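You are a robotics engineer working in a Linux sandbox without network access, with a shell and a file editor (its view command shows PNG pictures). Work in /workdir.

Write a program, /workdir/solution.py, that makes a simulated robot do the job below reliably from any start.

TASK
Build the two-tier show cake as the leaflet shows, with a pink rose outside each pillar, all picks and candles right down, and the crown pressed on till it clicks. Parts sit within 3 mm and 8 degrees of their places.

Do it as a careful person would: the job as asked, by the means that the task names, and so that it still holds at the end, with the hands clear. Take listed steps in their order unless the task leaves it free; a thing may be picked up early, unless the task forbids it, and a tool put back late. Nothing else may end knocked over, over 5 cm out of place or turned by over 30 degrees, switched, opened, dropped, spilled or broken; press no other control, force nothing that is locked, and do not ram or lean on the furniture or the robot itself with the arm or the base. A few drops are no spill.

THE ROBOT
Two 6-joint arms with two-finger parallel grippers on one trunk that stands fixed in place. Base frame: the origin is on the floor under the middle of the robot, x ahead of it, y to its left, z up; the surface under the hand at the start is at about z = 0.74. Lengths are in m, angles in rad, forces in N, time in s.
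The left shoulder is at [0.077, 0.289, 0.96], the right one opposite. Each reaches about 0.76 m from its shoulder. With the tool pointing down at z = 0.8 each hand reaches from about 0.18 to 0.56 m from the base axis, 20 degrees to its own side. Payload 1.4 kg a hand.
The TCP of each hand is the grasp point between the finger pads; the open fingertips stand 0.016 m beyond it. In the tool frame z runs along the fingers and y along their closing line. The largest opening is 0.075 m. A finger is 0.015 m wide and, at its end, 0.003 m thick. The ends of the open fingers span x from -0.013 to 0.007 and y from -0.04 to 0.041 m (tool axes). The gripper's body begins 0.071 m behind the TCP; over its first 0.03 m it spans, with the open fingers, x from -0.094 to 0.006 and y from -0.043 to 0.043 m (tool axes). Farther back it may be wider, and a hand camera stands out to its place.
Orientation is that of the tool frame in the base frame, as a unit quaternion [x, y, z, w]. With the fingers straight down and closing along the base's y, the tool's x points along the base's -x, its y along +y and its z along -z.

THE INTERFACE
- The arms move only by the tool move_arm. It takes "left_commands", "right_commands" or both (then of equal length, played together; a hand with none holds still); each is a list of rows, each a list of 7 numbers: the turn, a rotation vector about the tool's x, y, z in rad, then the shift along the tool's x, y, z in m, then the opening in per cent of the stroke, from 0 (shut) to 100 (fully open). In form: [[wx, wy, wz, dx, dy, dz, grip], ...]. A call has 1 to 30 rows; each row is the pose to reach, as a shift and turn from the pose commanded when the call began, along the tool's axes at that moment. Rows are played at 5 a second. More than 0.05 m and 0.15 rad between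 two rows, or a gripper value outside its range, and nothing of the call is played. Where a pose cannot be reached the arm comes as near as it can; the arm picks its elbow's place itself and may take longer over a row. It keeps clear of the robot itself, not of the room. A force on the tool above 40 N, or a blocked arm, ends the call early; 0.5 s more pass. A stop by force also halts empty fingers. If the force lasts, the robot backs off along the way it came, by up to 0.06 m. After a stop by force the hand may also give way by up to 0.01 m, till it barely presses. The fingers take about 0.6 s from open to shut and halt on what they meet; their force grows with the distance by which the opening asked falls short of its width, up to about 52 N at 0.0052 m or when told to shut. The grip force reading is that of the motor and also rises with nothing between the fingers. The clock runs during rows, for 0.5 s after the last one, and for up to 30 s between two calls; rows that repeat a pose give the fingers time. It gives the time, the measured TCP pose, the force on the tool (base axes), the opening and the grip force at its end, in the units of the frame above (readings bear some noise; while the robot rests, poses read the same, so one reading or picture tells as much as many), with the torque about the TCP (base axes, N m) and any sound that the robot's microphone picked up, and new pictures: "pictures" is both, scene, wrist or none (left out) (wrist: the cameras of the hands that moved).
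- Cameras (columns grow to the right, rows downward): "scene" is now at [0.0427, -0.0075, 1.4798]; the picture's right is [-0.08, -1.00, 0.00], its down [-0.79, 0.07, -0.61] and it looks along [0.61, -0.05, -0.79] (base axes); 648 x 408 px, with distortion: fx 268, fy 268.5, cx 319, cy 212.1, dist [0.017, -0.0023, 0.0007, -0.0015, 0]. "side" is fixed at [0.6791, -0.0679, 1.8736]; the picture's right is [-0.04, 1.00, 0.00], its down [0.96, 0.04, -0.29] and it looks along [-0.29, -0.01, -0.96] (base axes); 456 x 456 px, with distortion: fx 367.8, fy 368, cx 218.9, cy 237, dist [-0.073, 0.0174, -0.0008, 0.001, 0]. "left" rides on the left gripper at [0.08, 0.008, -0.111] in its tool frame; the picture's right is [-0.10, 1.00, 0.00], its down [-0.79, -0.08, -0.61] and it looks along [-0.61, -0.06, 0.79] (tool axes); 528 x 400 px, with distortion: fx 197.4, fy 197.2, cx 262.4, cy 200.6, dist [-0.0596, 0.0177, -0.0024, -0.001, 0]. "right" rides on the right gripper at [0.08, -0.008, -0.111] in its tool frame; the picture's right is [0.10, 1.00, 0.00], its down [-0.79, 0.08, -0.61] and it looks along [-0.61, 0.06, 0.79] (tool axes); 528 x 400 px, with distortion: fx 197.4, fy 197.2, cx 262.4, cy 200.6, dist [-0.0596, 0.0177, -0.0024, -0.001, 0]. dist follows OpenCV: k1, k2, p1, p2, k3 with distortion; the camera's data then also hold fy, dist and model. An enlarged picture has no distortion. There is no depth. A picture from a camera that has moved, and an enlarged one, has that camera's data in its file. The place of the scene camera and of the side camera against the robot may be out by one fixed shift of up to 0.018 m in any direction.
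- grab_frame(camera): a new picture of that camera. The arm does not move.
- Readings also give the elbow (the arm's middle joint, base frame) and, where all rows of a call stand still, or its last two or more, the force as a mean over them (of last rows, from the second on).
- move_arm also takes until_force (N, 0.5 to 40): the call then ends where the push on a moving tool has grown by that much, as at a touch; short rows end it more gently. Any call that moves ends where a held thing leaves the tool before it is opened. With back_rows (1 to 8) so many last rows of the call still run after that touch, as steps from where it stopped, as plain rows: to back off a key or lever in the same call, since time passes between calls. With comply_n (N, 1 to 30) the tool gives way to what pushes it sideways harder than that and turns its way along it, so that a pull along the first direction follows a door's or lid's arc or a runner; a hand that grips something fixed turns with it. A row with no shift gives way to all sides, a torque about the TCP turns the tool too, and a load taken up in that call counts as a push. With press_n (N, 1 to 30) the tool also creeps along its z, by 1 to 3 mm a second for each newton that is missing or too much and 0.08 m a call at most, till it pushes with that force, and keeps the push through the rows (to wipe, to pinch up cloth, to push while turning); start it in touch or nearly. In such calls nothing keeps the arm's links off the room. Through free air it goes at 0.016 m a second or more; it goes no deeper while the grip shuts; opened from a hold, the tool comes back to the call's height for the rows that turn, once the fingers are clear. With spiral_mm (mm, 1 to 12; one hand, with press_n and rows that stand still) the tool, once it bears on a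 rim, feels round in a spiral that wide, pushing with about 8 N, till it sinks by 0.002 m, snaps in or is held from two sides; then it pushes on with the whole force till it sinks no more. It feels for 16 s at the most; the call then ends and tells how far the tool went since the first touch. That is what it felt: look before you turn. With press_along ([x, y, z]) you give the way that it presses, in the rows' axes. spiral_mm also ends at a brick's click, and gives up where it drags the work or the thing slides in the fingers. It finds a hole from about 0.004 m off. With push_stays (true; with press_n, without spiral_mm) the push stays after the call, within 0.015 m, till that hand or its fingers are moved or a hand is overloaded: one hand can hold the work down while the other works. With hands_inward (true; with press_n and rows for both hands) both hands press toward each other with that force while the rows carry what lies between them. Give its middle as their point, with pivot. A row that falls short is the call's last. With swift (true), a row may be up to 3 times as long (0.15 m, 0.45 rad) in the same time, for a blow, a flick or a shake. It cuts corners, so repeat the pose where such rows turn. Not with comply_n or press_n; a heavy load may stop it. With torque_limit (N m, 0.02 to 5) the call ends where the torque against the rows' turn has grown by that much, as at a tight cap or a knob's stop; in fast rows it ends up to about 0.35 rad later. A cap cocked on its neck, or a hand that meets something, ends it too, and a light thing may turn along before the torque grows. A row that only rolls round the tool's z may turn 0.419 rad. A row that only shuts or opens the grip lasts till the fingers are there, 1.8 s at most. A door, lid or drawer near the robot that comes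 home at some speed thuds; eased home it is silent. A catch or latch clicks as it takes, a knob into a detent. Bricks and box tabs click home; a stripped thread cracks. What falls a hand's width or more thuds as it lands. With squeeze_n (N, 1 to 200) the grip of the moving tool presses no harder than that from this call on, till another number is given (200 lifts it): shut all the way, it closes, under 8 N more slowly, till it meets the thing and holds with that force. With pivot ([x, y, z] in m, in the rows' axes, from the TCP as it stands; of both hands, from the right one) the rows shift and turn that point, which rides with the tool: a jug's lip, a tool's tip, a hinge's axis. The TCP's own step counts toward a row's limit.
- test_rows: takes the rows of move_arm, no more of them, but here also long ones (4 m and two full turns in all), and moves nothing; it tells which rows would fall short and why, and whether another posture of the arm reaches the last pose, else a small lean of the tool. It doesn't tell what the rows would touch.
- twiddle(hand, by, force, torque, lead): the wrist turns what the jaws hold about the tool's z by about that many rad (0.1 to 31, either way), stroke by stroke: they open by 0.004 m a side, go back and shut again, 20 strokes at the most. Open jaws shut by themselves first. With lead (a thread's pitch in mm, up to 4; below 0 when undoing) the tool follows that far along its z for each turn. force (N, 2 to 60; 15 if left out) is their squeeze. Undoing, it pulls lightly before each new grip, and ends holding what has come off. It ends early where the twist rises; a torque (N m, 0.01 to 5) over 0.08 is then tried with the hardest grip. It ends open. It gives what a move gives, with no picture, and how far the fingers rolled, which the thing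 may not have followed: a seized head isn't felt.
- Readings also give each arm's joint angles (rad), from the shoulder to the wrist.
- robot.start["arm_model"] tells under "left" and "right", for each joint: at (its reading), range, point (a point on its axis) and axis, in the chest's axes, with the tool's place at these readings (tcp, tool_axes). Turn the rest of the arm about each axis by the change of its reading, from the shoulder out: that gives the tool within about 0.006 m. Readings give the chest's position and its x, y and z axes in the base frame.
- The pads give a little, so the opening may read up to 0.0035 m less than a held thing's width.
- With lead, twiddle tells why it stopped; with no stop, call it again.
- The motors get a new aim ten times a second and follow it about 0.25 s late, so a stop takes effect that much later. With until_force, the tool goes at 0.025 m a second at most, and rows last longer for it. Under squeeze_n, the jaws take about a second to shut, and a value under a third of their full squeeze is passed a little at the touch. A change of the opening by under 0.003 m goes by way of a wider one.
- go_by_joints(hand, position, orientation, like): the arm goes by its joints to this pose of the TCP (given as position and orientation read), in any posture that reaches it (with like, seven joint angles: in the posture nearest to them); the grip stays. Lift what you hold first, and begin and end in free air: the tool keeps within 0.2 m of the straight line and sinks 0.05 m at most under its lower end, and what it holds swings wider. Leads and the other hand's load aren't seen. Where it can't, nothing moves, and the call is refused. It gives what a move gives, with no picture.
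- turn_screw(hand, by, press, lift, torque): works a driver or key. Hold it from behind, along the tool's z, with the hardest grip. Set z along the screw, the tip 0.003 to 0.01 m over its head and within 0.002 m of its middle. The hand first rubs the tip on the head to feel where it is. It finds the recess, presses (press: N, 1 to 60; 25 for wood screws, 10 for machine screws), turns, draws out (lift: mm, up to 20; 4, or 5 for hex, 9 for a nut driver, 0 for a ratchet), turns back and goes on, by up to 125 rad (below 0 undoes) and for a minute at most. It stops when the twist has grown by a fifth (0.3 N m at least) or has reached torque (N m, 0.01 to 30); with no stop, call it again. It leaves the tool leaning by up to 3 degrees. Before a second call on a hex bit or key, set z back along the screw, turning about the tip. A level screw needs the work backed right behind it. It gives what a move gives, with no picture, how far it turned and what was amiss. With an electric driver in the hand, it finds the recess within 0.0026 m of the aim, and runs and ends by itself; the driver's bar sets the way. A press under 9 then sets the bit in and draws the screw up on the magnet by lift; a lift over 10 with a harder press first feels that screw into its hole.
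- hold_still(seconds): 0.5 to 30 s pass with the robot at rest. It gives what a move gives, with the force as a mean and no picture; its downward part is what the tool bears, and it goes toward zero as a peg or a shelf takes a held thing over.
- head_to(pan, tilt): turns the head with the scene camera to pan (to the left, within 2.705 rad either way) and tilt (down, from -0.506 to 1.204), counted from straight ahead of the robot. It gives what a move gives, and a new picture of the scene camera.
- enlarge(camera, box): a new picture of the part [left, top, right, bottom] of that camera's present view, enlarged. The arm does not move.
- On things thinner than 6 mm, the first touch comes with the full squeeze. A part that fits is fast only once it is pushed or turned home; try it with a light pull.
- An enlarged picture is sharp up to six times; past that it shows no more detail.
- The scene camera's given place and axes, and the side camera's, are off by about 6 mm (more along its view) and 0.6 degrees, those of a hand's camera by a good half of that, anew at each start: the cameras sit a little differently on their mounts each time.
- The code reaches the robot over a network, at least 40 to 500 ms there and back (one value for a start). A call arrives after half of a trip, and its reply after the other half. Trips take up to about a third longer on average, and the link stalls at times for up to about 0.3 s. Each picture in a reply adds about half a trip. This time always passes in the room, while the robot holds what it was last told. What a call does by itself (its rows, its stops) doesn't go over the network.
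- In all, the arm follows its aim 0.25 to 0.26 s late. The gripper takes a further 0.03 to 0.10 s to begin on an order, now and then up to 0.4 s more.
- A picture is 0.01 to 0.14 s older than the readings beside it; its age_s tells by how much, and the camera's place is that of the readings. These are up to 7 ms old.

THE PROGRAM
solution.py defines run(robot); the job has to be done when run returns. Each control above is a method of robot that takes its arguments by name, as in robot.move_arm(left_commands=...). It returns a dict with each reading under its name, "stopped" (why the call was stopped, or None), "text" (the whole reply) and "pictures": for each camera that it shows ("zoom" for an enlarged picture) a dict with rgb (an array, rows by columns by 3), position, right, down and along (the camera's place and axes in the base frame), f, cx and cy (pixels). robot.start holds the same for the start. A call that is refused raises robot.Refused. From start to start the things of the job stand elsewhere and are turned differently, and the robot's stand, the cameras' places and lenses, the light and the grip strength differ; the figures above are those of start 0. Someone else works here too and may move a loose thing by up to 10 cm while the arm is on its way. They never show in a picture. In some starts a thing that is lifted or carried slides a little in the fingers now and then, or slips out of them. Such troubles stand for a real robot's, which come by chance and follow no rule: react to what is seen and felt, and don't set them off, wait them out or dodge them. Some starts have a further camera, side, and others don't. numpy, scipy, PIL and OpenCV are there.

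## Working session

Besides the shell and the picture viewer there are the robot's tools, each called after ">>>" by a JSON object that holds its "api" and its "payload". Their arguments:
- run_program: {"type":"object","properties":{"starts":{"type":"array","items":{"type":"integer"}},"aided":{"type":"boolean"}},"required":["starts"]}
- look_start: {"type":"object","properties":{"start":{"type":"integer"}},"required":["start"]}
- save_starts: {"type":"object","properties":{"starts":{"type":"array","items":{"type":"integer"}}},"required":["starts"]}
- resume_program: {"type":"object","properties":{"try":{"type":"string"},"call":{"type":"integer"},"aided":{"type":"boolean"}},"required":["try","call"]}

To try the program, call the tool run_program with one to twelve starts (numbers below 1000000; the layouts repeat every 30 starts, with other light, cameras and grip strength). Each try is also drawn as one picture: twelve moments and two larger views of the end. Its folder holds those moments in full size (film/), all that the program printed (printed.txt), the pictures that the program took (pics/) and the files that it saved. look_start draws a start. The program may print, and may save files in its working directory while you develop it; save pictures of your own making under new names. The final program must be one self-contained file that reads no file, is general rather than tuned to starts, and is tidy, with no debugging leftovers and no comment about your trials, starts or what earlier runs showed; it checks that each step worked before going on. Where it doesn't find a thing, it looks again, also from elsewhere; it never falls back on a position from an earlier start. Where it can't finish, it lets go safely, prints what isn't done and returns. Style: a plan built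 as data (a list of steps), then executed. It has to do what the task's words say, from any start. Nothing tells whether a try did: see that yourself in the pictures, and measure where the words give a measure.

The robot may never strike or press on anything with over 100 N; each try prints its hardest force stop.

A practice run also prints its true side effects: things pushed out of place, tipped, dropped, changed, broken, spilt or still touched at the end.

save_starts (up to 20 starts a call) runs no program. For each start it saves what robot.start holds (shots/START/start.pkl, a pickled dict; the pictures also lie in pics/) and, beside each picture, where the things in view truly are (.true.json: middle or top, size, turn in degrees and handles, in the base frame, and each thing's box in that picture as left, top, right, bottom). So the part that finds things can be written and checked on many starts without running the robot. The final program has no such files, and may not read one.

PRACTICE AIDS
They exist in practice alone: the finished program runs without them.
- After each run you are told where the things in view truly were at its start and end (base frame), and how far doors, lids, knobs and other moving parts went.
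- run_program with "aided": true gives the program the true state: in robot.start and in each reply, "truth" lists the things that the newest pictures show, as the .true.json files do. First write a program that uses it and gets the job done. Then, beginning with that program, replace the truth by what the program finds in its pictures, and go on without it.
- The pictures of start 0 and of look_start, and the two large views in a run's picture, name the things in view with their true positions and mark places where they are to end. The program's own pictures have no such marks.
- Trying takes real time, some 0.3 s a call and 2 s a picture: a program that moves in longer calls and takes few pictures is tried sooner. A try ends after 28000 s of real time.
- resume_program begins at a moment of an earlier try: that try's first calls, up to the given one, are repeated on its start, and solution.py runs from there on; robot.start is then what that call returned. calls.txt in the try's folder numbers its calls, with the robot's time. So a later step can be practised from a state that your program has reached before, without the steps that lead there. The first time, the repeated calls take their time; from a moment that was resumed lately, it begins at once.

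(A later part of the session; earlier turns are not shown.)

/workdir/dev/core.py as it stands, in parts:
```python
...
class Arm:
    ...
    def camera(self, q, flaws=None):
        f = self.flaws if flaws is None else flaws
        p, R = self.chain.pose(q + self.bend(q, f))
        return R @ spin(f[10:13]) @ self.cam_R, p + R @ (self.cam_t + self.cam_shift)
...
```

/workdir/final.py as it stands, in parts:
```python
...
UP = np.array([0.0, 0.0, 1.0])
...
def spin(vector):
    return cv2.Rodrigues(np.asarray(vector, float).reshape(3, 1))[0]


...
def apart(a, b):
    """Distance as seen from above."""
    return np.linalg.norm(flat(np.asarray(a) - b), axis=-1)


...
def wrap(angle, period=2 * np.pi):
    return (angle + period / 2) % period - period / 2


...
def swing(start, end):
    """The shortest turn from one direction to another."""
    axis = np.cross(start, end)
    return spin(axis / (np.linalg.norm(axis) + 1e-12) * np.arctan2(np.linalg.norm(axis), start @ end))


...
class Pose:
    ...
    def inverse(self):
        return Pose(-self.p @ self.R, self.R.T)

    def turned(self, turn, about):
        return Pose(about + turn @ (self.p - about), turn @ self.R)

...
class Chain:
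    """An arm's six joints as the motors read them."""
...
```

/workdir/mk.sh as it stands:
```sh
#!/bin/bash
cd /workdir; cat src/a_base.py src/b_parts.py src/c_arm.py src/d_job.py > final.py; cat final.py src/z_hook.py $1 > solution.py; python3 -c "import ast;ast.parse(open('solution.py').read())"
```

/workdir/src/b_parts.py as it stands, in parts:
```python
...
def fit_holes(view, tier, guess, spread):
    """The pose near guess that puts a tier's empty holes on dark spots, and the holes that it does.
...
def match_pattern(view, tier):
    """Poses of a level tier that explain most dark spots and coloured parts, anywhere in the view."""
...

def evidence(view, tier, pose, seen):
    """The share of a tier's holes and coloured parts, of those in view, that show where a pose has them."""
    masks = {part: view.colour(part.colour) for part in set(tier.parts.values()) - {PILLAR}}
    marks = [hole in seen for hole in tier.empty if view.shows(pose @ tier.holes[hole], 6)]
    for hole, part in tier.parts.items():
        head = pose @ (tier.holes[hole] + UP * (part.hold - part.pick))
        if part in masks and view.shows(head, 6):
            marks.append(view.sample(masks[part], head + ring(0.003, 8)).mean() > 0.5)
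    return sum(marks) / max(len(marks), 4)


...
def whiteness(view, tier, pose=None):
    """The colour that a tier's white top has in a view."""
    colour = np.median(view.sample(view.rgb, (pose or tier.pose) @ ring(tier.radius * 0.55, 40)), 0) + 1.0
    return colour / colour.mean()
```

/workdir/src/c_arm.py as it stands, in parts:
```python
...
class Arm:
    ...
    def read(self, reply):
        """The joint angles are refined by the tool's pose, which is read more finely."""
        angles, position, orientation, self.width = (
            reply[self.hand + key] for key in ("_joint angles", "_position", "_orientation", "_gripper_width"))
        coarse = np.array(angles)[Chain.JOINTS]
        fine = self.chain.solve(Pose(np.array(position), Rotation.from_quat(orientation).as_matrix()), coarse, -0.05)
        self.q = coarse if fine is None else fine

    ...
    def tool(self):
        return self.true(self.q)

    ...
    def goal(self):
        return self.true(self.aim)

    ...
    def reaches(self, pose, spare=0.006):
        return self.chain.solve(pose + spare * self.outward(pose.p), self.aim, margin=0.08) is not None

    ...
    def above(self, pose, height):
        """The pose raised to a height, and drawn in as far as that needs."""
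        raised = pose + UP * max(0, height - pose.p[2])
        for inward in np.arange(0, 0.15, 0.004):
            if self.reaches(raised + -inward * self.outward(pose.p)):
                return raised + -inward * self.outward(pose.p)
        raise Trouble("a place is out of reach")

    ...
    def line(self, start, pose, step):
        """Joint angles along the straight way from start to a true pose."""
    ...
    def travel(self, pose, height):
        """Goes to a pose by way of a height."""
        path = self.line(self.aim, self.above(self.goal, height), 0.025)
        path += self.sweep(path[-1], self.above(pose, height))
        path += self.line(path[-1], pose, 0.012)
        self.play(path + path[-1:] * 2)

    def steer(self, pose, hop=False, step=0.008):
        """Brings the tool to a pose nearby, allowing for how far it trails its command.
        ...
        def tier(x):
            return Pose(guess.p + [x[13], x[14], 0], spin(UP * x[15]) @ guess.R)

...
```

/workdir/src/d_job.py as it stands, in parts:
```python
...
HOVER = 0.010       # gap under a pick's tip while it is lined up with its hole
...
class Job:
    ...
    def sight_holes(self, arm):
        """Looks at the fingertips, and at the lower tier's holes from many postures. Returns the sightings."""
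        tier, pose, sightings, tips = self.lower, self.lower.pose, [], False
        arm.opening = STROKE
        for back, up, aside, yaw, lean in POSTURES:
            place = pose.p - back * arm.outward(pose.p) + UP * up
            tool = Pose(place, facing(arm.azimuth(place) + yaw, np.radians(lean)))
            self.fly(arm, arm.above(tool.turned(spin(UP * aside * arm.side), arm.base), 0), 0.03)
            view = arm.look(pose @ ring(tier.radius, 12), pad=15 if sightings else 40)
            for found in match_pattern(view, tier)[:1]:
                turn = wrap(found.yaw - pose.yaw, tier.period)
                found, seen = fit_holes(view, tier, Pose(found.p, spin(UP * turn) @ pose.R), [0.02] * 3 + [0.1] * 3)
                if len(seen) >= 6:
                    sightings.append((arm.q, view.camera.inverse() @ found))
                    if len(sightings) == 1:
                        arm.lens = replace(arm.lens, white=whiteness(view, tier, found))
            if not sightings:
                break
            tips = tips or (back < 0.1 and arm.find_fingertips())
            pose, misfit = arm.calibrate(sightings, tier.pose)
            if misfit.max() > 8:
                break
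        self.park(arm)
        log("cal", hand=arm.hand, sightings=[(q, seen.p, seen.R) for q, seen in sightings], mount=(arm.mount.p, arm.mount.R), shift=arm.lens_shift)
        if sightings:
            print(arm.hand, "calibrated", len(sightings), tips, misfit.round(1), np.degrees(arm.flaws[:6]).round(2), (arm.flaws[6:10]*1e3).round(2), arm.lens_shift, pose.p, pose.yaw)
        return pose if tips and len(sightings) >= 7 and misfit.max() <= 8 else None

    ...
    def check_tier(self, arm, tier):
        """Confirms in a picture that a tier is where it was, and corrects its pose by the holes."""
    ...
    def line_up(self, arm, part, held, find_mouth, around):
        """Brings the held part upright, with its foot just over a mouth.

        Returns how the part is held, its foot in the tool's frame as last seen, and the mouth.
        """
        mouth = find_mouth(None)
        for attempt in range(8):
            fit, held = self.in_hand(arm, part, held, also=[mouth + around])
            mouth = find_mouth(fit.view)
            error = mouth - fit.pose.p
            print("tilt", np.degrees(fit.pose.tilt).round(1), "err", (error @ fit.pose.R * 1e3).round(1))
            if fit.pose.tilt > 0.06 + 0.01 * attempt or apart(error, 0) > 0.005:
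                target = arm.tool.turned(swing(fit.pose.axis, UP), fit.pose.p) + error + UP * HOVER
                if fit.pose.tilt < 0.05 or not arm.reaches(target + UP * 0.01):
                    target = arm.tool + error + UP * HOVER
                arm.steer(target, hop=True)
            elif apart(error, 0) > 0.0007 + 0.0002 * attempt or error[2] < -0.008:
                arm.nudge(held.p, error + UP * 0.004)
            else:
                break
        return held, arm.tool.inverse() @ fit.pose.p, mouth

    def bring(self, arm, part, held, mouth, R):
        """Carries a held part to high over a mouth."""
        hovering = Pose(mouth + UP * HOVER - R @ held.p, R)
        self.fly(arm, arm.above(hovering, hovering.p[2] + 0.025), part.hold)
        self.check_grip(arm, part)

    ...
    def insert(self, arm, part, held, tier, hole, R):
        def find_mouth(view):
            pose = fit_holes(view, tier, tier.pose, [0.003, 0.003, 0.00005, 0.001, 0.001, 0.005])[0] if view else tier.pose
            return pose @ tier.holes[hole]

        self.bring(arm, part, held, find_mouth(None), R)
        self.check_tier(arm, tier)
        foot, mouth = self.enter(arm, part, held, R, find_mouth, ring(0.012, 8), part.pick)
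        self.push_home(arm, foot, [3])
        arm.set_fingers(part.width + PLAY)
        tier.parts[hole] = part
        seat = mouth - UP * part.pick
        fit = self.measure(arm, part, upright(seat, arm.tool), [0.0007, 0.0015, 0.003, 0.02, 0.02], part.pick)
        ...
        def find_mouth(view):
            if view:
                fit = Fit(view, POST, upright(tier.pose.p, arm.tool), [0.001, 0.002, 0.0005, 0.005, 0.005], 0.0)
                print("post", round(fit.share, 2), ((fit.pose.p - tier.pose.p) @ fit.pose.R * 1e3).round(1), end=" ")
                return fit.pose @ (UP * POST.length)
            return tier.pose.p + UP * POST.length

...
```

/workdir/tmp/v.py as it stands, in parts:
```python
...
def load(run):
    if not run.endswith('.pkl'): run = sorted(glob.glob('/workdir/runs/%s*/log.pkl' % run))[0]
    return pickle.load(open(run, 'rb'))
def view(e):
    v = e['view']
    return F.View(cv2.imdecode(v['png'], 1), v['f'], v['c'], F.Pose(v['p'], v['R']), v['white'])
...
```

View /workdir/tmp/a.png

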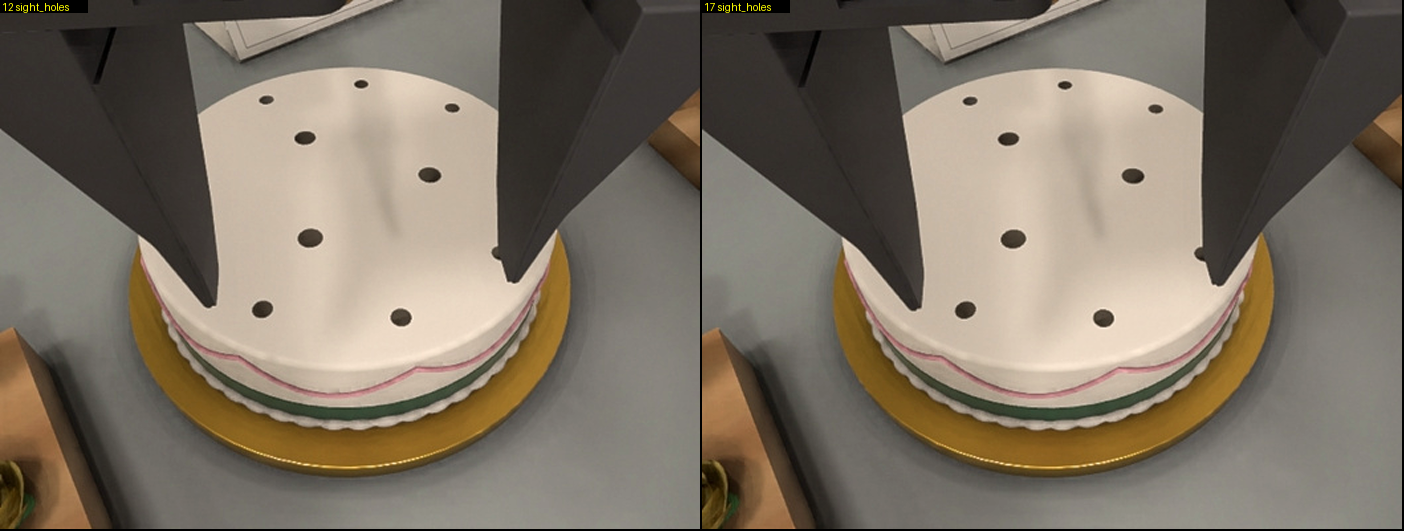

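```bash
cd /workdir; python3 - <<'E'
import sys; sys.path.insert(0,'tmp')
from v import *
L=load('022_start5')
st=pickle.load(open('shots/5/start.pkl','rb')); c=F.Chain(st,'left')
es=[e for e in L if 'view' in e and e['n']>=143]
pq=pa=None
for e in es:
    q,a=e['q'],e['aim']
    f=e['fits'][0]['pose'][0] if e['fits'] else np.zeros(3)
    print(e['n'],e['tag'],'q',np.degrees(q).round(1),'aim-q',np.degrees(a-q).round(2),'dq',None if pq is None else np.degrees(q-pq).round(2),'daim',None if pa is None else np.degrees(a-pa).round(2),'\n    tool',(e['tool'][0]*1e3).round(1),'foot',(f*1e3).round(1))
    pq,pa=q,a
for e in L:
    if e['tag']=='move' and e['n']>=143: print(e['n'],e['r']['left_ft_force'],e['r']['left_moment'])
E
python3 tmp/v.py 022_start5 'line_up' 5 320 -5
```

```text
144 check_tier q [ 30.9  65.3  33.2  42.5 102.9  19.5] aim-q [ 0.05  0.76 -1.09  0.25  0.38  0.23] dq None daim None 
    tool [617.2  -8.6 888.9] foot [0. 0. 0.]
146 line_up q [ 30.9  68.8  32.3  39.5 103.2  19.5] aim-q [-0.08  0.55 -0.68  0.4   0.37  0.24] dq [-0.05  3.47 -0.94 -3.01  0.23  0.03] daim [-0.19  3.26 -0.52 -2.87  0.22  0.04] 
    tool [625.2 -12.2 864. ] foot [628.8 -12.5 817. ]
148 line_up q [ 30.8  70.   31.5  40.  104.   19.5] aim-q [-0.   -0.09  0.12  0.07  0.26  0.23] dq [-0.08  1.23 -0.8   0.53  0.82  0.02] daim [0.   0.59 0.   0.2  0.72 0.  ] 
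    tool [625.5  -8.5 855.1] foot [628.5  -8.1 807.9]
150 line_up q [ 30.8  69.8  31.9  40.  103.6  19.6] aim-q [-0.03 -0.1  -0.32  0.06 -0.07  0.17] dq [ 0.03 -0.26  0.44  0.04 -0.34  0.06] daim [ 0.   -0.27  0.    0.03 -0.67  0.  ] 
    tool [624.   -9.1 854.9] foot [625.6  -8.7 807.5]
152 line_up q [ 30.8  69.5  32.5  39.  103.6  19.6] aim-q [ 0.01  0.03 -0.92  0.5  -0.09  0.16] dq [-0.04 -0.3   0.6  -0.98 -0.06  0.01] daim [ 0.   -0.17  0.   -0.54 -0.09  0.  ] 
    tool [625.8 -10.  856.2] foot [627.7  -9.9 808.9]
154 line_up q [ 30.8  69.4  32.7  40.1 103.7  19.6] aim-q [ 0.02 -0.21 -1.06  0.45 -0.16  0.15] dq [-0.01 -0.1   0.14  1.1   0.09  0.01] daim [ 0.   -0.34  0.    1.05  0.02  0.  ] 
    tool [622.3  -7.4 854.1] foot [623.5  -6.8 806.9]
143 [-0.9, 0.1, 0.9] [-0.01, 0.02, -0.01]
145 [-1.4, -0.2, -0.7] [-0.02, 0.03, -0.01]
147 [7.3, -5.1, -1.3] [0.03, 0.08, 0.02]
149 [0.8, -0.8, -0.6] [-0.01, -0.01, 0.0]
151 [-8.0, 4.7, -0.2] [-0.02, -0.09, -0.01]
153 [-7.6, 4.7, -1.4] [-0.06, -0.06, 0.02]
5
```

View /workdir/tmp/a.png

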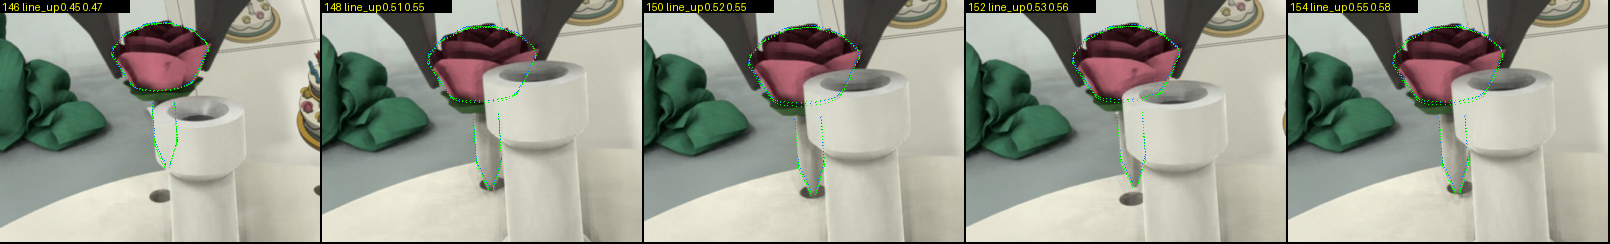

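```bash
cd /workdir; python3 - <<'E'
import re
p='src/c_arm.py'; s=open(p).read()
s=s.replace('''        path = self.line(self.aim, self.above(self.goal, height), 0.025)
''','''        path = self.line(self.aim, self.above(self.goal, height), 0.025) if self.goal.p[2] < height - 0.005 else [self.aim]
''')
open(p,'w').write(s)
p='src/b_parts.py'; s=open(p).read()
s=s.replace('''def evidence(view''','''def sight_tier(view, tier, guess):
    """A tier's pose in the frame of a camera whose own pose may be some degrees out, or None."""
    best, most = None, 5
    for pitch in (0, -0.06, 0.06, -0.12, 0.12):
        tilted = replace(view, camera=view.camera @ Pose(np.zeros(3), spin([pitch, 0, 0])))
        for pose in match_pattern(tilted, tier)[:1]:
            turn = wrap(pose.yaw - guess.yaw, tier.period)
            pose, seen = fit_holes(tilted, tier, Pose(pose.p, spin(UP * turn) @ guess.R), [0.02] * 3 + [0.1] * 3)
            if len(seen) > most:
                best, most = tilted.camera.inverse() @ pose, len(seen)
    return best


def evidence(view''')
open(p,'w').write(s)
p='src/d_job.py'; s=open(p).read()
a=s.index("            for found in match_pattern(view, tier)[:1]:"); b=s.index("            tips = tips or")
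s=s[:a]+'''            seen = sight_tier(view, tier, pose)
            if not seen:
                continue
            if not sightings:
                arm.lens = replace(arm.lens, white=whiteness(view, tier, view.camera @ seen))
            sightings.append((arm.q, seen))
'''+s[b:]
s=s.replace('''        def find_mouth(view):
            pose = fit_holes(view, tier, tier.pose, [0.003, 0.003, 0.00005, 0.001, 0.001, 0.005])[0] if view else tier.pose
            return pose @ tier.holes[hole]

        self.bring(arm, part, held, find_mouth(None), R)
        self.check_tier(arm, tier)
''','''        def find_mouth(view):
            nonlocal pose
            if view:
                pose, seen = fit_holes(view, tier, pose, [0.003, 0.003, 0.00005, 0.001, 0.001, 0.005])
                print("*" if hole in seen else "-", end=" ")
            return pose @ tier.holes[hole]

        self.bring(arm, part, held, tier.pose @ tier.holes[hole], R)
        self.check_tier(arm, tier)
        pose = tier.pose
''')
s=s.replace('''            if fit.pose.tilt > 0.06 + 0.01 * attempt or apart(error, 0) > 0.005:
                target = arm.tool.turned(swing(fit.pose.axis, UP), fit.pose.p) + error + UP * HOVER
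                if fit.pose.tilt < 0.05 or not arm.reaches(target + UP * 0.01):
                    target = arm.tool + error + UP * HOVER
                arm.steer(target, hop=True)
''','''            righted = arm.tool.turned(swing(fit.pose.axis, UP), fit.pose.p) + error + UP * HOVER
            shifted = arm.tool + error + UP * HOVER
            if fit.pose.tilt > 0.06 + 0.01 * attempt and arm.reaches(righted + UP * 0.01):
                arm.steer(righted, hop=True)
            elif apart(error, 0) > 0.006 and arm.reaches(shifted):
                arm.steer(shifted, hop=True)
''')
open(p,'w').write(s)
E
./mk.sh
```

```text
(no output)
```

>>> {"api": "run_program", "payload": {"starts": [2,3,5,8,9,10,11,12,14,15,16,17], "aided": true}}

```text
start 2: the program ran to its end; ended at 258 s after 150 calls; force stops 1, the hardest at 40 N; side effects: cake pink rose is still touched; picture: runs/023_start2/film.png
truly, at the start (base frame, m): lower cake tier middle [0.497, 0.01, 0.773], turned -96.0 degrees; pink sugar rose middle [0.368, 0.333, 0.774], turned -96.0 degrees; yellow sugar rose middle [0.362, 0.276, 0.774], turned -96.0 degrees; yellow sugar rose middle [0.357, 0.218, 0.774], turned -96.0 degrees; pink sugar rose middle [0.426, 0.328, 0.774], turned -96.0 degrees; yellow sugar rose middle [0.42, 0.27, 0.774], turned -96.0 degrees; yellow sugar rose middle [0.414, 0.212, 0.774], turned -96.0 degrees; pink sugar rose middle [0.483, 0.322, 0.774], turned -96.0 degrees; yellow sugar rose middle [0.478, 0.265, 0.774], turned -96.0 degrees; yellow sugar rose middle [0.472, 0.207, 0.774], turned -96.0 degrees; cake pillar middle [0.541, 0.317, 0.785], turned -96.0 degrees; cake pillar middle [0.535, 0.259, 0.785], turned -96.0 degrees;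 cake pillar middle [0.53, 0.201, 0.785], turned -96.0 degrees; upper cake tier middle [0.481, -0.342, 0.804], turned -112.0 degrees; blue cake candle middle [0.357, -0.222, 0.778], turned -112.0 degrees; blue cake candle middle [0.341, -0.263, 0.778], turned -112.0 degrees
truly, at the end (base frame, m): lower cake tier middle [0.497, 0.01, 0.773], turned -96.0 degrees; pink sugar rose middle [0.368, 0.334, 0.774], turned -96.0 degrees; yellow sugar rose middle [0.362, 0.276, 0.774], turned -96.0 degrees; yellow sugar rose middle [0.357, 0.218, 0.774], turned -96.0 degrees; pink sugar rose middle [0.426, 0.328, 0.774], turned -96.0 degrees; yellow sugar rose middle [0.42, 0.27, 0.774], turned -96.0 degrees; yellow sugar rose middle [0.414, 0.212, 0.774], turned -96.0 degrees; pink sugar rose middle [0.568, 0.009, 0.832], turned -161.0 degrees; yellow sugar rose middle [0.478, 0.265, 0.774], turned -96.0 degrees; yellow sugar rose middle [0.472, 0.207, 0.774], turned -96.0 degrees; cake pillar middle [0.539, 0.005, 0.815], turned -150.0 degrees; cake pillar middle [0.48, 0.048, 0.815], turned -93.0 degrees; cake pillar middle [0.473, -0.024, 0.815], turned -103.0 degrees; upper cake tier middle [0.481, -0.342, 0.804], turned -112.0 degrees; blue cake candle middle [0.357, -0.222, 0.778], turned -112.0 degrees; blue cake candle middle [0.341, -0.263, 0.778], turned -112.0 degrees
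 [0.5 0.7 0.1] [0.3 0.1] * tilt 0.9 err [  1.6  -2.  -10.1]
   held 0.56 0.56 moved [0.4 0.7 0. ] [0.3 0.2] - tilt 1.1 err [-0.  -0.3 -4.1]
   depth 9.3 [-0.6  1.2] full 29.4 off [-0.4 -1.3]
   pressed 3 -0.7
   seated 0.79 [-1.1 -1.  -1. ]
pillar 2 [0.5067 0.2178 0.748 ] t 158.3 89
   plan 0.3 [ 28. -20.   0.]
   above 0.89 [0.5078 0.2174 0.7464] [ 1.1 -0.4 -1.6]
   at 0.87 [ 0.2 -0.1 -0.1] z -1.6 err [  1.    0.2 -18.8]
   at 0.79 [ 0.2 -0.4  0.4] z -1.2 err [ 0.6 -0.   0.7]
   width 0.0208
   tier [1, 2, 4, 5, 8, 9, 10, 11] 11 [-3.5  1.8 -0.4] 0.89 0.8064
   held 0.62 0.62 moved [ 0.8 -0.1 -0.4] [ 0.4 -0.5] * tilt 0.8 err [-1.3 -1.2 -9.8]
   held 0.62 0.63 moved [ 0.7 -0.1 -0.3] [ 0.4 -0.3] - tilt 0.6 err [ 0.6 -0.4 -2.8]
   depth 6.8 [-0.5 -0.3] full 27.9 off [1.6 0. ]
   pressed 3 -0.7
   seated 0.77 [ 0.5 -0.1  0.3]
pillar 1 [0.5105 0.2754 0.748 ] t 194.2 111
   plan 0.6 [ 28. -30.   0.]
   above 0.89 [0.5112 0.2752 0.7461] [ 0.7 -0.2 -1.9]
   at 0.9 [0.  0.2 0.1] z -1.8 err [ -0.2   0.7 -19.5]
   at 0.81 [-0.1 -0.4 -0.4] z -2.2 err [-0.8  0.2 -1. ]
   width 0.0209
   tier [1, 3, 4, 5, 6, 7, 8, 9, 11] 10 [-0.3  0.8 -0.8] 0.9 0.8056
   held 0.54 0.54 moved [0.  0.1 0.1] [0.3 0.2] * tilt 0.5 err [ -1.1   1.  -10.1]
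   held 0.54 0.55 moved [-0.1  0.   0.1] [0.2 0.4] * tilt 0.7 err [-0.3 -0.3 -4.3]
   depth 8.7 [-1.2  0. ] full 28.1 off [0.8 0.3]
   pressed 3 -0.8
   seated 0.78 [0.6 0.  0.2]
== pink roses 133 230.9
pink rose 3 [0.4568 0.3362 0.748 ] t 230.9 133
   plan 3.9 [28. 30.  0.]
   above 0.83 [0.4558 0.3401 0.7477] [-1.   3.9 -0.3]
   at 0.83 [ 0.7 -0.2 -0. ] z -0.3 err [ -0.   -1.7 -20.5]
   at 0.78 [ 0.4 -0.1 -0.8] z -1.1 err [-0.3 -1.2 -0.5]
   at 0.79 [ 0.5 -0.6  0.1] z -0.9 err [ 0.9 -0.2  0.5]
   width 0.0285
   tier [3, 4, 9, 10, 11] 9 [ 9.5 -6.3  2.3] 1.0 0.8079
   !! 147 256.5 stopped in row 4 (left hand): the force on the tool passed its limit at 40 N (the readings are from after the stop); the commanded pose is now the measured one ['stops so far: 1, the hardest at 40 N', 'stopped in row 4 (left hand): the force on the tool passed its limit at 40 N (the readings are from after the stop); the commanded pose is now the measured one']
CRASH 147 256.5 Stopped('stopped in row 4 (left hand): the force on the tool passed its limit at 40 N (the readings are from after the stop); the commanded pose is now the measured one') [('g', 1402), ('set_parts', 1176), ('insert', 1157), ('enter', 1115), ('steer', 712), ('go', 696), ('play', 670)]
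cpu 23

start 3: the program ran to its end; ended at 300 s after 192 calls; force stops 0; side effects: none; picture: runs/023_start3/film.png
truly, at the start (base frame, m): lower cake tier middle [0.486, -0.01, 0.773], turned -85.0 degrees; pink sugar rose middle [0.356, 0.316, 0.774], turned -81.0 degrees; yellow sugar rose middle [0.366, 0.259, 0.774], turned -81.0 degrees; yellow sugar rose middle [0.375, 0.202, 0.774], turned -81.0 degrees; pink sugar rose middle [0.413, 0.326, 0.774], turned -81.0 degrees; yellow sugar rose middle [0.423, 0.269, 0.774], turned -81.0 degrees; yellow sugar rose middle [0.432, 0.211, 0.774], turned -81.0 degrees; pink sugar rose middle [0.47, 0.335, 0.774], turned -81.0 degrees; yellow sugar rose middle [0.48, 0.278, 0.774], turned -81.0 degrees; yellow sugar rose middle [0.489, 0.221, 0.774], turned -81.0 degrees; cake pillar middle [0.528, 0.345, 0.785], turned -81.0 degrees; cake pillar middle [0.537, 0.288, 0.785], turned -81.0 degrees; cake pillar middle [0.547, 0.23, 0.785], turned -81.0 degrees; upper cake tier middle [0.514, -0.287, 0.804], turned -77.0 degrees; blue cake candle middle [0.344, -0.258, 0.778], turned -77.0 degrees; blue cake candle middle [0.354, -0.301, 0.778], turned -77.0 degrees
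truly, at the end (base frame, m): lower cake tier middle [0.486, -0.01, 0.773], turned -85.0 degrees; pink sugar rose middle [0.356, 0.316, 0.774], turned -81.0 degrees; yellow sugar rose middle [0.365, 0.259, 0.774], turned -81.0 degrees; yellow sugar rose middle [0.375, 0.202, 0.774], turned -81.0 degrees; pink sugar rose middle [0.45, -0.088, 0.804], turned -90.0 degrees; yellow sugar rose middle [0.423, 0.269, 0.774], turned -81.0 degrees; yellow sugar rose middle [0.432, 0.211, 0.774], turned -81.0 degrees; pink sugar rose middle [0.571, -0.004, 0.804], turned -77.0 degrees; yellow sugar rose middle [0.48, 0.278, 0.774], turned -81.0 degrees; yellow sugar rose middle [0.489, 0.221, 0.774], turned -81.0 degrees; cake pillar middle [0.463, 0.024, 0.815], turned -101.0 degrees; cake pillar middle [0.468, -0.048, 0.815], turned -100.0 degrees; cake pillar middle [0.528, -0.007, 0.815], turned -96.0 degrees; upper cake tier middle [0.514, -0.287, 0.804], turned -77.0 degrees; blue cake candle middle [0.344, -0.258, 0.778], turned -77.0 degrees; blue cake candle middle [0.354, -0.301, 0.778], turned -77.0 degrees
 1.5 err [ 0.6 -0.9 -4. ]
   depth 7.1 [-0.3  0.4] full 27.8 off [0.2 0.2]
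   pressed 3 -0.6
   seated 0.7 [-0.8  0.2  0.5]
pillar 0 [0.5157 0.3545 0.748 ] t 178.4 110
   plan 0.3 [ 28. -20.   0.]
   above 0.9 [0.5158 0.3546 0.7471] [ 0.   0.1 -0.9]
   at 0.85 [ 0.3 -0.3  0.1] z -0.9 err [  0.7   0.5 -17.8]
   at 0.82 [ 0.2  0.3 -0.2] z -1.0 err [ 0.1 -0.1 -0.9]
   width 0.0207
   tier [0, 3, 4, 5, 6, 9, 10, 11] 10 [-0.3  0.6 -0.5] 0.8 0.8054
   held 0.51 0.52 moved [0.7 0.9 0.1] [ 0.6 -0. ] * tilt 0.8 err [-1.1  0.2 -9.9]
   held 0.51 0.52 moved [0.7 0.6 0.1] [0.2 0. ] * tilt 1.1 err [ 0.5  0.2 -3.8]
   depth 8.2 [-0.2 -0.2] full 27.9 off [0.9 0.4]
   pressed 3 -0.5
   seated 0.77 [0.8 0.3 0.3]
== pink roses 132 213.2
pink rose 9 [0.4593 0.3436 0.748 ] t 213.2 132
   plan 4.0 [ 32. -30.  10.]
   above 0.91 [0.4594 0.3429 0.7478] [ 0.1 -0.7 -0.2]
   at 0.94 [ 0.8 -0.2  0.5] z 0.3 err [  0.6  -1.1 -20.4]
   at 0.92 [ 0.7 -0.9  0.4] z 0.7 err [ 0.9 -0.6  1.4]
   width 0.0287
   tier [6, 7, 8, 9, 10] 9 [ 2.  -0.7  0.5] 1.0 0.806
   held 0.76 0.8 moved [-2.6  0.5 -0. ] [0.3 1.5] * tilt 1.2 err [ -0.3  -2.1 -13.1]
   held 0.74 0.76 moved [-2.   0.5  0. ] [0.4 1.1] * tilt 0.9 err [-2.9 -1.5 -8.8]
   held 0.76 0.77 moved [-1.3  0.4  0. ] [0.2 0.7] * tilt 0.7 err [-1.6  0.  -5.8]
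   held 0.72 0.77 moved [-1.6  0.3 -0. ] [-0.   1.1] - tilt 1.9 err [ 2.7 -0.2 -0.9]
   held 0.79 0.8 moved [-1.   0.4  0. ] [0.2 0.5] * tilt 0.6 err [-1.3  0.5 -4.5]
   depth 3.8 [ 1.  -0.5] then 9.3 full 28.8 off [1.1 0.4]
   pressed 3 -0.4
   seated 0.89 [0.3 0.9 0.2]
pink rose 6 [0.4024 0.3332 0.748 ] t 255.9 161
   plan 4.4 [40.  0. 40.]
   above 0.9 [0.4044 0.3345 0.7485] [2.  1.3 0.5]
   at 0.83 [0.3 0.1 0.8] z 1.3 err [ -0.3   0.4 -18. ]
   at 0.56 [ 0.  -0.2  0.4] z 1.7 err [-0.4  0.1 -0.6]
   width 0.0284
   tier [3, 4, 5, 6, 7, 8, 10, 11] 8 [-0.4  3.   1.3] 0.89 0.8072
   held 0.7 0.71 moved [-0.4  0.2 -0.3] [0.  0.4] * tilt 0.7 err [  1.4   1.1 -11.4]
   held 0.66 0.71 moved [ 0.7  0.5 -0.1] [ 0.7 -0.2] * tilt 1.1 err [-1.1 -1.2 -2.9]
   held 0.67 0.71 moved [ 0.7  0.5 -0.1] [ 0.7 -0.2] * tilt 1.0 err [-0.6 -1.2 -3.2]
   held 0.65 0.69 moved [ 0.5  0.5 -0.1] [ 0.6 -0.1] * tilt 0.9 err [ 1.2 -0.9 -3.8]
   held 0.65 0.71 moved [ 0.2  0.5 -0.1] [0.6 0. ] * tilt 0.8 err [ 0.4  0.5 -4.4]
   depth 6.5 [-0.1 -0.6] full 27.3 off [-0.  -0.1]
   pressed 3 -0.7
   seated 0.75 [-0.4 -0.   1. ]
CRASH 189 298.5 IndexError('list index out of range') [('g', 1402), ('set_parts', 1171)]
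cpu 27

start 5: the program ran to its end; ended at 364 s after 241 calls; force stops 0; side effects: cake yellow rose is still touched; picture: runs/023_start5/film.png
truly, at the start (base frame, m): lower cake tier middle [0.528, -0.015, 0.773], turned -87.0 degrees; pink sugar rose middle [0.37, 0.346, 0.774], turned -93.0 degrees; yellow sugar rose middle [0.368, 0.288, 0.774], turned -93.0 degrees; yellow sugar rose middle [0.365, 0.23, 0.774], turned -93.0 degrees; pink sugar rose middle [0.428, 0.344, 0.774], turned -93.0 degrees; yellow sugar rose middle [0.426, 0.286, 0.774], turned -93.0 degrees; yellow sugar rose middle [0.423, 0.228, 0.774], turned -93.0 degrees; pink sugar rose middle [0.486, 0.341, 0.774], turned -93.0 degrees; yellow sugar rose middle [0.484, 0.283, 0.774], turned -93.0 degrees; yellow sugar rose middle [0.481, 0.225, 0.774], turned -93.0 degrees; cake pillar middle [0.544, 0.339, 0.785], turned -93.0 degrees; cake pillar middle [0.542, 0.281, 0.785], turned -93.0 degrees; cake pillar middle [0.539, 0.223, 0.785], turned -93.0 degrees; upper cake tier middle [0.518, -0.358, 0.804], turned -123.0 degrees; blue cake candle middle [0.421, -0.215, 0.778], turned -123.0 degrees; blue cake candle middle [0.397, -0.252, 0.778], turned -123.0 degrees
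truly, at the end (base frame, m): lower cake tier middle [0.528, -0.015, 0.773], turned -87.0 degrees; pink sugar rose middle [0.483, 0.056, 0.804], turned -131.0 degrees; yellow sugar rose middle [0.368, 0.288, 0.774], turned -93.0 degrees; yellow sugar rose middle [0.365, 0.23, 0.774], turned -93.0 degrees; pink sugar rose middle [0.49, -0.091, 0.804], turned -61.0 degrees; yellow sugar rose middle [0.426, 0.286, 0.774], turned -93.0 degrees; yellow sugar rose middle [0.423, 0.228, 0.774], turned -93.0 degrees; pink sugar rose middle [0.614, -0.011, 0.804], turned -68.0 degrees; yellow sugar rose middle [0.484, 0.283, 0.774], turned -93.0 degrees; yellow sugar rose middle [0.594, -0.054, 0.86], turned 174.0 degrees; cake pillar middle [0.571, -0.013, 0.815], turned -158.0 degrees; cake pillar middle [0.506, 0.02, 0.815], turned -92.0 degrees; cake pillar middle [0.51, -0.051, 0.815], turned -103.0 degrees; upper cake tier middle [0.518, -0.358, 0.804], turned -123.0 degrees; blue cake candle middle [0.421, -0.215, 0.778], turned -123.0 degrees; blue cake candle middle [0.397, -0.252, 0.778], turned -123.0 degrees
 [0.4 0. ] - tilt 1.1 err [-0.5 -1.7  3.1]
   held 0.61 0.63 moved [-1.5  0.1 -0.1] [0.2 0.7] - tilt 1.2 err [ 1.6 -1.8 -2.1]
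   held 0.55 0.59 moved [-0.1 -1.1  0. ] [-0.6  0.1] * tilt 0.9 err [  0.2   1.4 -10.1]
   held 0.54 0.61 moved [-1.2  0.2 -0.2] [0.5 0.7] * tilt 0.5 err [-1.7 -0.8 -7.6]
   held 0.54 0.56 moved [-1.4  0.1 -0.2] [0.2 0.7] * tilt 0.5 err [-0.8 -0.7 -3.5]
   depth 4.5 [1.5 1. ] full 28.9 off [ 0.4 -0.5]
   pressed 3 -0.5
   seated 0.0 [0. 0. 0.]
pink rose 9 [0.4423 0.3468 0.748 ] t 260.6 171
   plan 5.4 [ 36. -40.  40.]
   above 0.93 [0.4436 0.3451 0.7482] [ 1.4 -1.7  0.2]
   at 0.94 [ 0.5 -0.9  1.1] z 1.2 err [  0.5  -1.6 -19.2]
   at 0.92 [ 0.5 -0.1  0.1] z 1.4 err [ 0.8 -1.2 -0.8]
   at 0.91 [ 0.2 -0.2 -0.2] z 1.2 err [1.1 0.5 1.1]
   width 0.0287
   tier [4, 5, 6, 7, 8, 9, 11] 8 [-0.6  1.1  0.6] 0.78 0.8071
   held 0.62 0.71 moved [-1.6  1.3  0. ] [1.1 1.1] * tilt 1.9 err [  0.4  -0.7 -12. ]
   held 0.73 0.79 moved [0.1 1.4 0.2] [1.5 0.2] * tilt 2.0 err [-2.2 -1.1 -3.1]
   held 0.72 0.76 moved [0.3 1.3 0.3] [ 1.3 -0. ] * tilt 1.8 err [-1.4 -1.3 -3.4]
   held 0.67 0.73 moved [-0.1  1.3  0.3] [1.3 0.2] - tilt 1.8 err [ 0.   0.  -2.4]
   depth 8.0 [-0.  -0.6] full 27.1 off [ 0.3 -0.4]
   pressed 3 -0.8
   seated 0.91 [ 0.  -1.   0.9]
pink rose 6 [0.3844 0.3499 0.748 ] t 301.2 199
   plan 2.4 [28.  0.  0.]
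   above 0.83 [0.3861 0.351  0.7482] [1.8 1.1 0.2]
   at 0.86 [0.2 0.1 0.4] z 0.7 err [  0.2  -0.2 -20.5]
   at 0.84 [-0.1 -0.   0.4] z 1.1 err [ 0.1 -0.5  0.5]
   width 0.0282
   tier [4, 5, 6, 7, 8] 7 [-1.3 -0.8 -1.1] 0.78 0.806
   held 0.65 0.65 moved [-0.1 -0.2 -0.3] [0.1 0.2] * tilt 0.6 err [ -0.2  -0.3 -10.6]
   held 0.76 0.79 moved [-2.2  0.2  0.2] [0.5 1.3] - tilt 2.1 err [ 2.5 -0.5 -2.5]
   held 0.74 0.78 moved [-2.1  0.2  0.1] [0.5 1.2] - tilt 1.6 err [ 0.5 -0.4 -1.7]
   depth 4.5 [ 0.1 -0.4] full 27.7 off [-0.7  0.4]
   pressed 3 -0.1
   seated 0.84 [-0.2 -0.7  1.1]
== yellow roses 223 338.1
yellow rose 11 [0.494  0.2289 0.748 ] t 338.1 223
   plan 12.4 [ 52.  40. -30.]
   above 0.85 [0.4997 0.2317 0.7488] [5.7 2.8 0.8]
   at 0.75 [0.4 0.3 0.6] z 1.4 err [ -0.8   0.4 -19.5]
   at 0.71 [ 0.2 -0.4  1. ] z 2.4 err [ 0.9 -1.1  0.4]
   at 0.7 [ 0.  -0.4 -0.1] z 2.3 err [ 1.1 -1.3  2.5]
   at 0.7 [0.  0.2 0.4] z 2.7 err [-0.1  0.3  1.4]
   width 0.0284
   tier [] 6 [0. 0. 0.] 0.25 0.806
CRASH 238 362.6 Trouble('the lower tier is not where it was') [('g', 1402), ('set_parts', 1176), ('insert', 1155), ('check_tier', 983)]
cpu 36

start 8: the program ran to its end; ended at 897 s after 601 calls; force stops 0; side effects: none; picture: runs/023_start8/film.png
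truly, at the start (base frame, m): lower cake tier middle [0.502, -0.019, 0.773], turned -95.0 degrees; pink sugar rose middle [0.368, 0.327, 0.774], turned -94.0 degrees; yellow sugar rose middle [0.364, 0.269, 0.774], turned -94.0 degrees; yellow sugar rose middle [0.36, 0.212, 0.774], turned -94.0 degrees; pink sugar rose middle [0.426, 0.323, 0.774], turned -94.0 degrees; yellow sugar rose middle [0.422, 0.265, 0.774], turned -94.0 degrees; yellow sugar rose middle [0.418, 0.208, 0.774], turned -94.0 degrees; pink sugar rose middle [0.484, 0.319, 0.774], turned -94.0 degrees; yellow sugar rose middle [0.48, 0.262, 0.774], turned -94.0 degrees; yellow sugar rose middle [0.476, 0.204, 0.774], turned -94.0 degrees; cake pillar middle [0.542, 0.316, 0.785], turned -94.0 degrees; cake pillar middle [0.538, 0.258, 0.785], turned -94.0 degrees; cake pillar middle [0.534, 0.2, 0.785], turned -94.0 degrees; upper cake tier middle [0.521, -0.326, 0.804], turned -83.0 degrees; blue cake candle middle [0.355, -0.279, 0.778], turned -83.0 degrees; blue cake candle middle [0.361, -0.323, 0.778], turned -83.0 degrees
truly, at the end (base frame, m): lower cake tier middle [0.502, -0.019, 0.773], turned -95.0 degrees; pink sugar rose middle [0.467, 0.058, 0.804], turned -129.0 degrees; yellow sugar rose middle [0.425, 0.017, 0.804], turned -126.0 degrees; yellow sugar rose middle [0.42, -0.041, 0.804], turned -121.0 degrees; pink sugar rose middle [0.453, -0.088, 0.804], turned -131.0 degrees; yellow sugar rose middle [0.525, 0.063, 0.804], turned -85.0 degrees; yellow sugar rose middle [0.572, 0.029, 0.804], turned -87.0 degrees; pink sugar rose middle [0.587, -0.027, 0.804], turned -78.0 degrees; yellow sugar rose middle [0.509, -0.104, 0.804], turned -90.0 degrees; yellow sugar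 rose middle [0.561, -0.08, 0.804], turned -170.0 degrees; cake pillar middle [0.478, -0.053, 0.815], turned -109.0 degrees; cake pillar middle [0.485, 0.02, 0.815], turned -103.0 degrees; cake pillar middle [0.544, -0.022, 0.815], turned -96.0 degrees; upper cake tier middle [0.502, -0.017, 0.9], turned -95.0 degrees; blue cake candle middle [0.466, -0.034, 0.91], turned -53.0 degrees; blue cake candle middle [0.499, -0.057, 0.91], turned -50.0 degrees
0.9 0.9]
   width 0.0108
   tier [0, 4, 5] 3 [ 1.5 -1.8  0.7] 1.0 0.8982
   held 0.6 0.63 moved [ 0.7  0.4 -0.3] [0.1 0. ] * tilt 0.5 err [ -2.3  -2.6 -11.1]
   held 0.58 0.58 moved [ 0.4  0.3 -0.1] [ 0.  -0.2] * tilt 0.6 err [-0.7  0.2 -6.2]
   depth 6.5 [-0.3 -0.5] full 18.2 off [ 0.3 -0.1]
   pressed 3 -0.2
   seated 0.84 [-0.6  0.4  0.2]
candle 0 [ 0.363  -0.3253  0.748 ] t 767.1 521
   plan 0.0 [28.  0.  0.]
   above 0.81 [ 0.3637 -0.3242  0.7484] [0.8 1.1 0.4]
   at 0.88 [ 0.3  0.6 -0.3] z 0.1 err [ -0.1   0.5 -20.7]
   at 0.87 [ 0.  -0.6  0.3] z 0.3 err [ 0.5 -0.3  0.8]
   width 0.0108
   tier [0, 5] 2 [ 0.  -0.  -0.5] 1.0 0.8977
   held 0.56 0.58 moved [ 0.2  0.3 -0. ] [0.1 0.3] * tilt 0.5 err [ 1.1 -0.1 -8.7]
   held 0.57 0.59 moved [ 0.2  0.2 -0.2] [0.1 0.2] * tilt 0.1 err [ -0.8  -0.  -10. ]
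   held 0.55 0.58 moved [ 0.2  0.2 -0.1] [0.1 0.3] * tilt 0.4 err [-1.7  0.1 -5.2]
   held 0.58 0.6 moved [ 0.4  0.3 -0.1] [0.1 0.2] * tilt 0.5 err [-0.1  0.2 -3.5]
   depth 8.2 [-1.3 -0.4] full 17.9 off [0.1 0.5]
   pressed 3 -0.6
   seated 0.76 [ 0.   1.  -0.2]
candle 5 [ 0.3578 -0.2816  0.748 ] t 805.1 547
   plan 0.0 [28.  0.  0.]
   above 0.89 [ 0.3591 -0.28    0.7483] [1.3 1.6 0.3]
   at 0.9 [ 0.1  0.2 -0.1] z 0.2 err [ -0.5   0.6 -19.7]
   at 0.9 [-0.  -0.2 -0. ] z 0.1 err [-1.2  0.4 -0.8]
   width 0.0107
   tier [5] 1 [0.2 0.6 0. ] 0.83 0.8977
   held 0.59 0.61 moved [0.4 0.1 0.3] [-0.1  0.2] * tilt 0.3 err [ -0.4   0.1 -10.5]
   held 0.61 0.62 moved [0.7 0.2 0.2] [-0.1  0.1] - tilt 0.4 err [-0.1 -0.3 -3.2]
   depth -0.7 [ 2.7 -0.9] then -0.0   BLOCKED
   held 0.61 0.61 moved [0.8 0.2 0.2] [ 0. -0.] * tilt 0.6 err [ 1.4 -1.1 -6.3]
   held 0.58 0.59 moved [0.5 0.2 0.3] [0.1 0.1] * tilt 0.4 err [-0.8 -0.3 -7.7]
   depth 4.9 [ 0.7 -0.3] full 18.4 off [ 0.3 -0.6]
   pressed 3 -0.5
   seated 0.81 [-0.3  0.2 -0.2]
== crown 577 847.9
crown t 847.9 577
   plan 0.1 [32.  0.  0.]
   above 0.6 [ 0.3974 -0.413   0.7652] [ 0.7 -0.6 -0.8]
   at 0.63 [0.5 0.7 0.1] z -0.7 err [ -0.2   0.7 -21.2]
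   at 0.66 [0.1 0.5 0.1] z -0.6 err [-0.6  0.3  0.4]
   width 0.0269
   post 0.71 [ 0.7 -0.8 -0.3]
   held 0.49 0.51 moved [ 0.8  0.1 -0.2] [-0.7  0.1] post 0.62 [0.1 1.  0.1] tilt 1.2 err [-0.2 -0.7 -4.5]
   held 0.49 0.51 moved [ 0.7  0.  -0.2] [-0.7  0.1] post 0.61 [0.2 0.8 0.1] tilt 1.2 err [-0.  -0.8 -4.5]
   depth 2.8 [-0.  -0.5] then 8.1   !! 596 885.8 None ['heard: snap']
 full 8.4 off [-1.   0.2]
post 0.42 [-0.7  0.3 -0.1]    seated 0.59 [ 0.5 -0.1 -0.5] 0.4
cpu 89

start 9: the program ran to its end; ended at 276 s after 192 calls; force stops 0; side effects: none; picture: runs/023_start9/film.png
truly, at the start (base frame, m): lower cake tier middle [0.511, -0.007, 0.773], turned -104.0 degrees; pink sugar rose middle [0.372, 0.333, 0.774], turned -93.0 degrees; yellow sugar rose middle [0.369, 0.275, 0.774], turned -93.0 degrees; yellow sugar rose middle [0.366, 0.217, 0.774], turned -93.0 degrees; pink sugar rose middle [0.43, 0.33, 0.774], turned -93.0 degrees; yellow sugar rose middle [0.427, 0.272, 0.774], turned -93.0 degrees; yellow sugar rose middle [0.423, 0.214, 0.774], turned -93.0 degrees; pink sugar rose middle [0.488, 0.327, 0.774], turned -93.0 degrees; yellow sugar rose middle [0.485, 0.269, 0.774], turned -93.0 degrees; yellow sugar rose middle [0.481, 0.211, 0.774], turned -93.0 degrees; cake pillar middle [0.546, 0.323, 0.785], turned -93.0 degrees; cake pillar middle [0.543, 0.265, 0.785], turned -93.0 degrees; cake pillar middle [0.539, 0.207, 0.785], turned -93.0 degrees; upper cake tier middle [0.508, -0.288, 0.804], turned -76.0 degrees; blue cake candle middle [0.338, -0.263, 0.778], turned -76.0 degrees; blue cake candle middle [0.349, -0.306, 0.778], turned -76.0 degrees
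truly, at the end (base frame, m): lower cake tier middle [0.512, -0.006, 0.773], turned -104.0 degrees; pink sugar rose middle [0.372, 0.333, 0.774], turned -93.0 degrees; yellow sugar rose middle [0.369, 0.275, 0.774], turned -93.0 degrees; yellow sugar rose middle [0.366, 0.217, 0.774], turned -93.0 degrees; pink sugar rose middle [0.453, -0.067, 0.804], turned -102.0 degrees; yellow sugar rose middle [0.427, 0.272, 0.774], turned -93.0 degrees; yellow sugar rose middle [0.423, 0.214, 0.774], turned -93.0 degrees; pink sugar rose middle [0.595, -0.027, 0.804], turned -89.0 degrees; yellow sugar rose middle [0.485, 0.269, 0.774], turned -93.0 degrees; yellow sugar rose middle [0.481, 0.211, 0.774], turned -93.0 degrees; cake pillar middle [0.553, -0.017, 0.815], turned -160.0 degrees; cake pillar middle [0.501, 0.034, 0.815], turned -101.0 degrees; cake pillar middle [0.483, -0.036, 0.815], turned -104.0 degrees; upper cake tier middle [0.508, -0.288, 0.804], turned -76.0 degrees; blue cake candle middle [0.338, -0.263, 0.778], turned -76.0 degrees; blue cake candle middle [0.349, -0.306, 0.778], turned -76.0 degrees
 0. ] * tilt 0.5 err [ -0.5   0.5 -11.9]
   held 0.59 0.59 moved [0.4 0.5 0. ] [0.2 0.1] * tilt 0.9 err [-1.9  0.2 -4.2]
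   held 0.61 0.61 moved [0.2 0.5 0. ] [0.2 0.2] - tilt 1.4 err [ 0.9  0.2 -3.2]
   depth 6.9 [ 0.  -0.6] full 28.6 off [ 1.3 -0.1]
   pressed 3 -0.7
   seated 0.74 [ 0.9 -0.6 -0.1]
pillar 2 [0.5357 0.2856 0.748 ] t 172.2 115
   plan 0.4 [ 24. -20.   0.]
   above 0.88 [0.5367 0.2864 0.7471] [ 1.   0.7 -0.9]
   at 0.86 [ 0.4  0.  -0.1] z -1.0 err [  0.1   0.3 -18.9]
   at 0.79 [-0.1 -0.2 -0.3] z -1.2 err [-0.5 -0.2 -0.7]
   width 0.0206
   tier [2, 3, 5, 7, 8, 9, 10, 11] 10 [-0.7  0.1 -1.4] 0.8 0.8054
   held 0.46 0.46 moved [0.6 0.7 0.1] [ 0.6 -0.1] * tilt 0.6 err [ -0.7  -0.2 -11.9]
   held 0.51 0.51 moved [ 0.5  0.6 -0. ] [0.5 0.1] - tilt 0.5 err [ 0.6  0.1 -2.2]
   depth 7.1 [-0.5 -0.4] full 28.1 off [0.9 0.4]
   pressed 3 -0.8
   seated 0.76 [0.3 0.1 0.1]
== pink roses 137 203.5
pink rose 6 [0.48   0.3449 0.748 ] t 203.5 137
   plan 6.7 [ 36. -40.   0.]
   above 0.93 [0.4814 0.3443 0.7479] [ 1.4 -0.6 -0.1]
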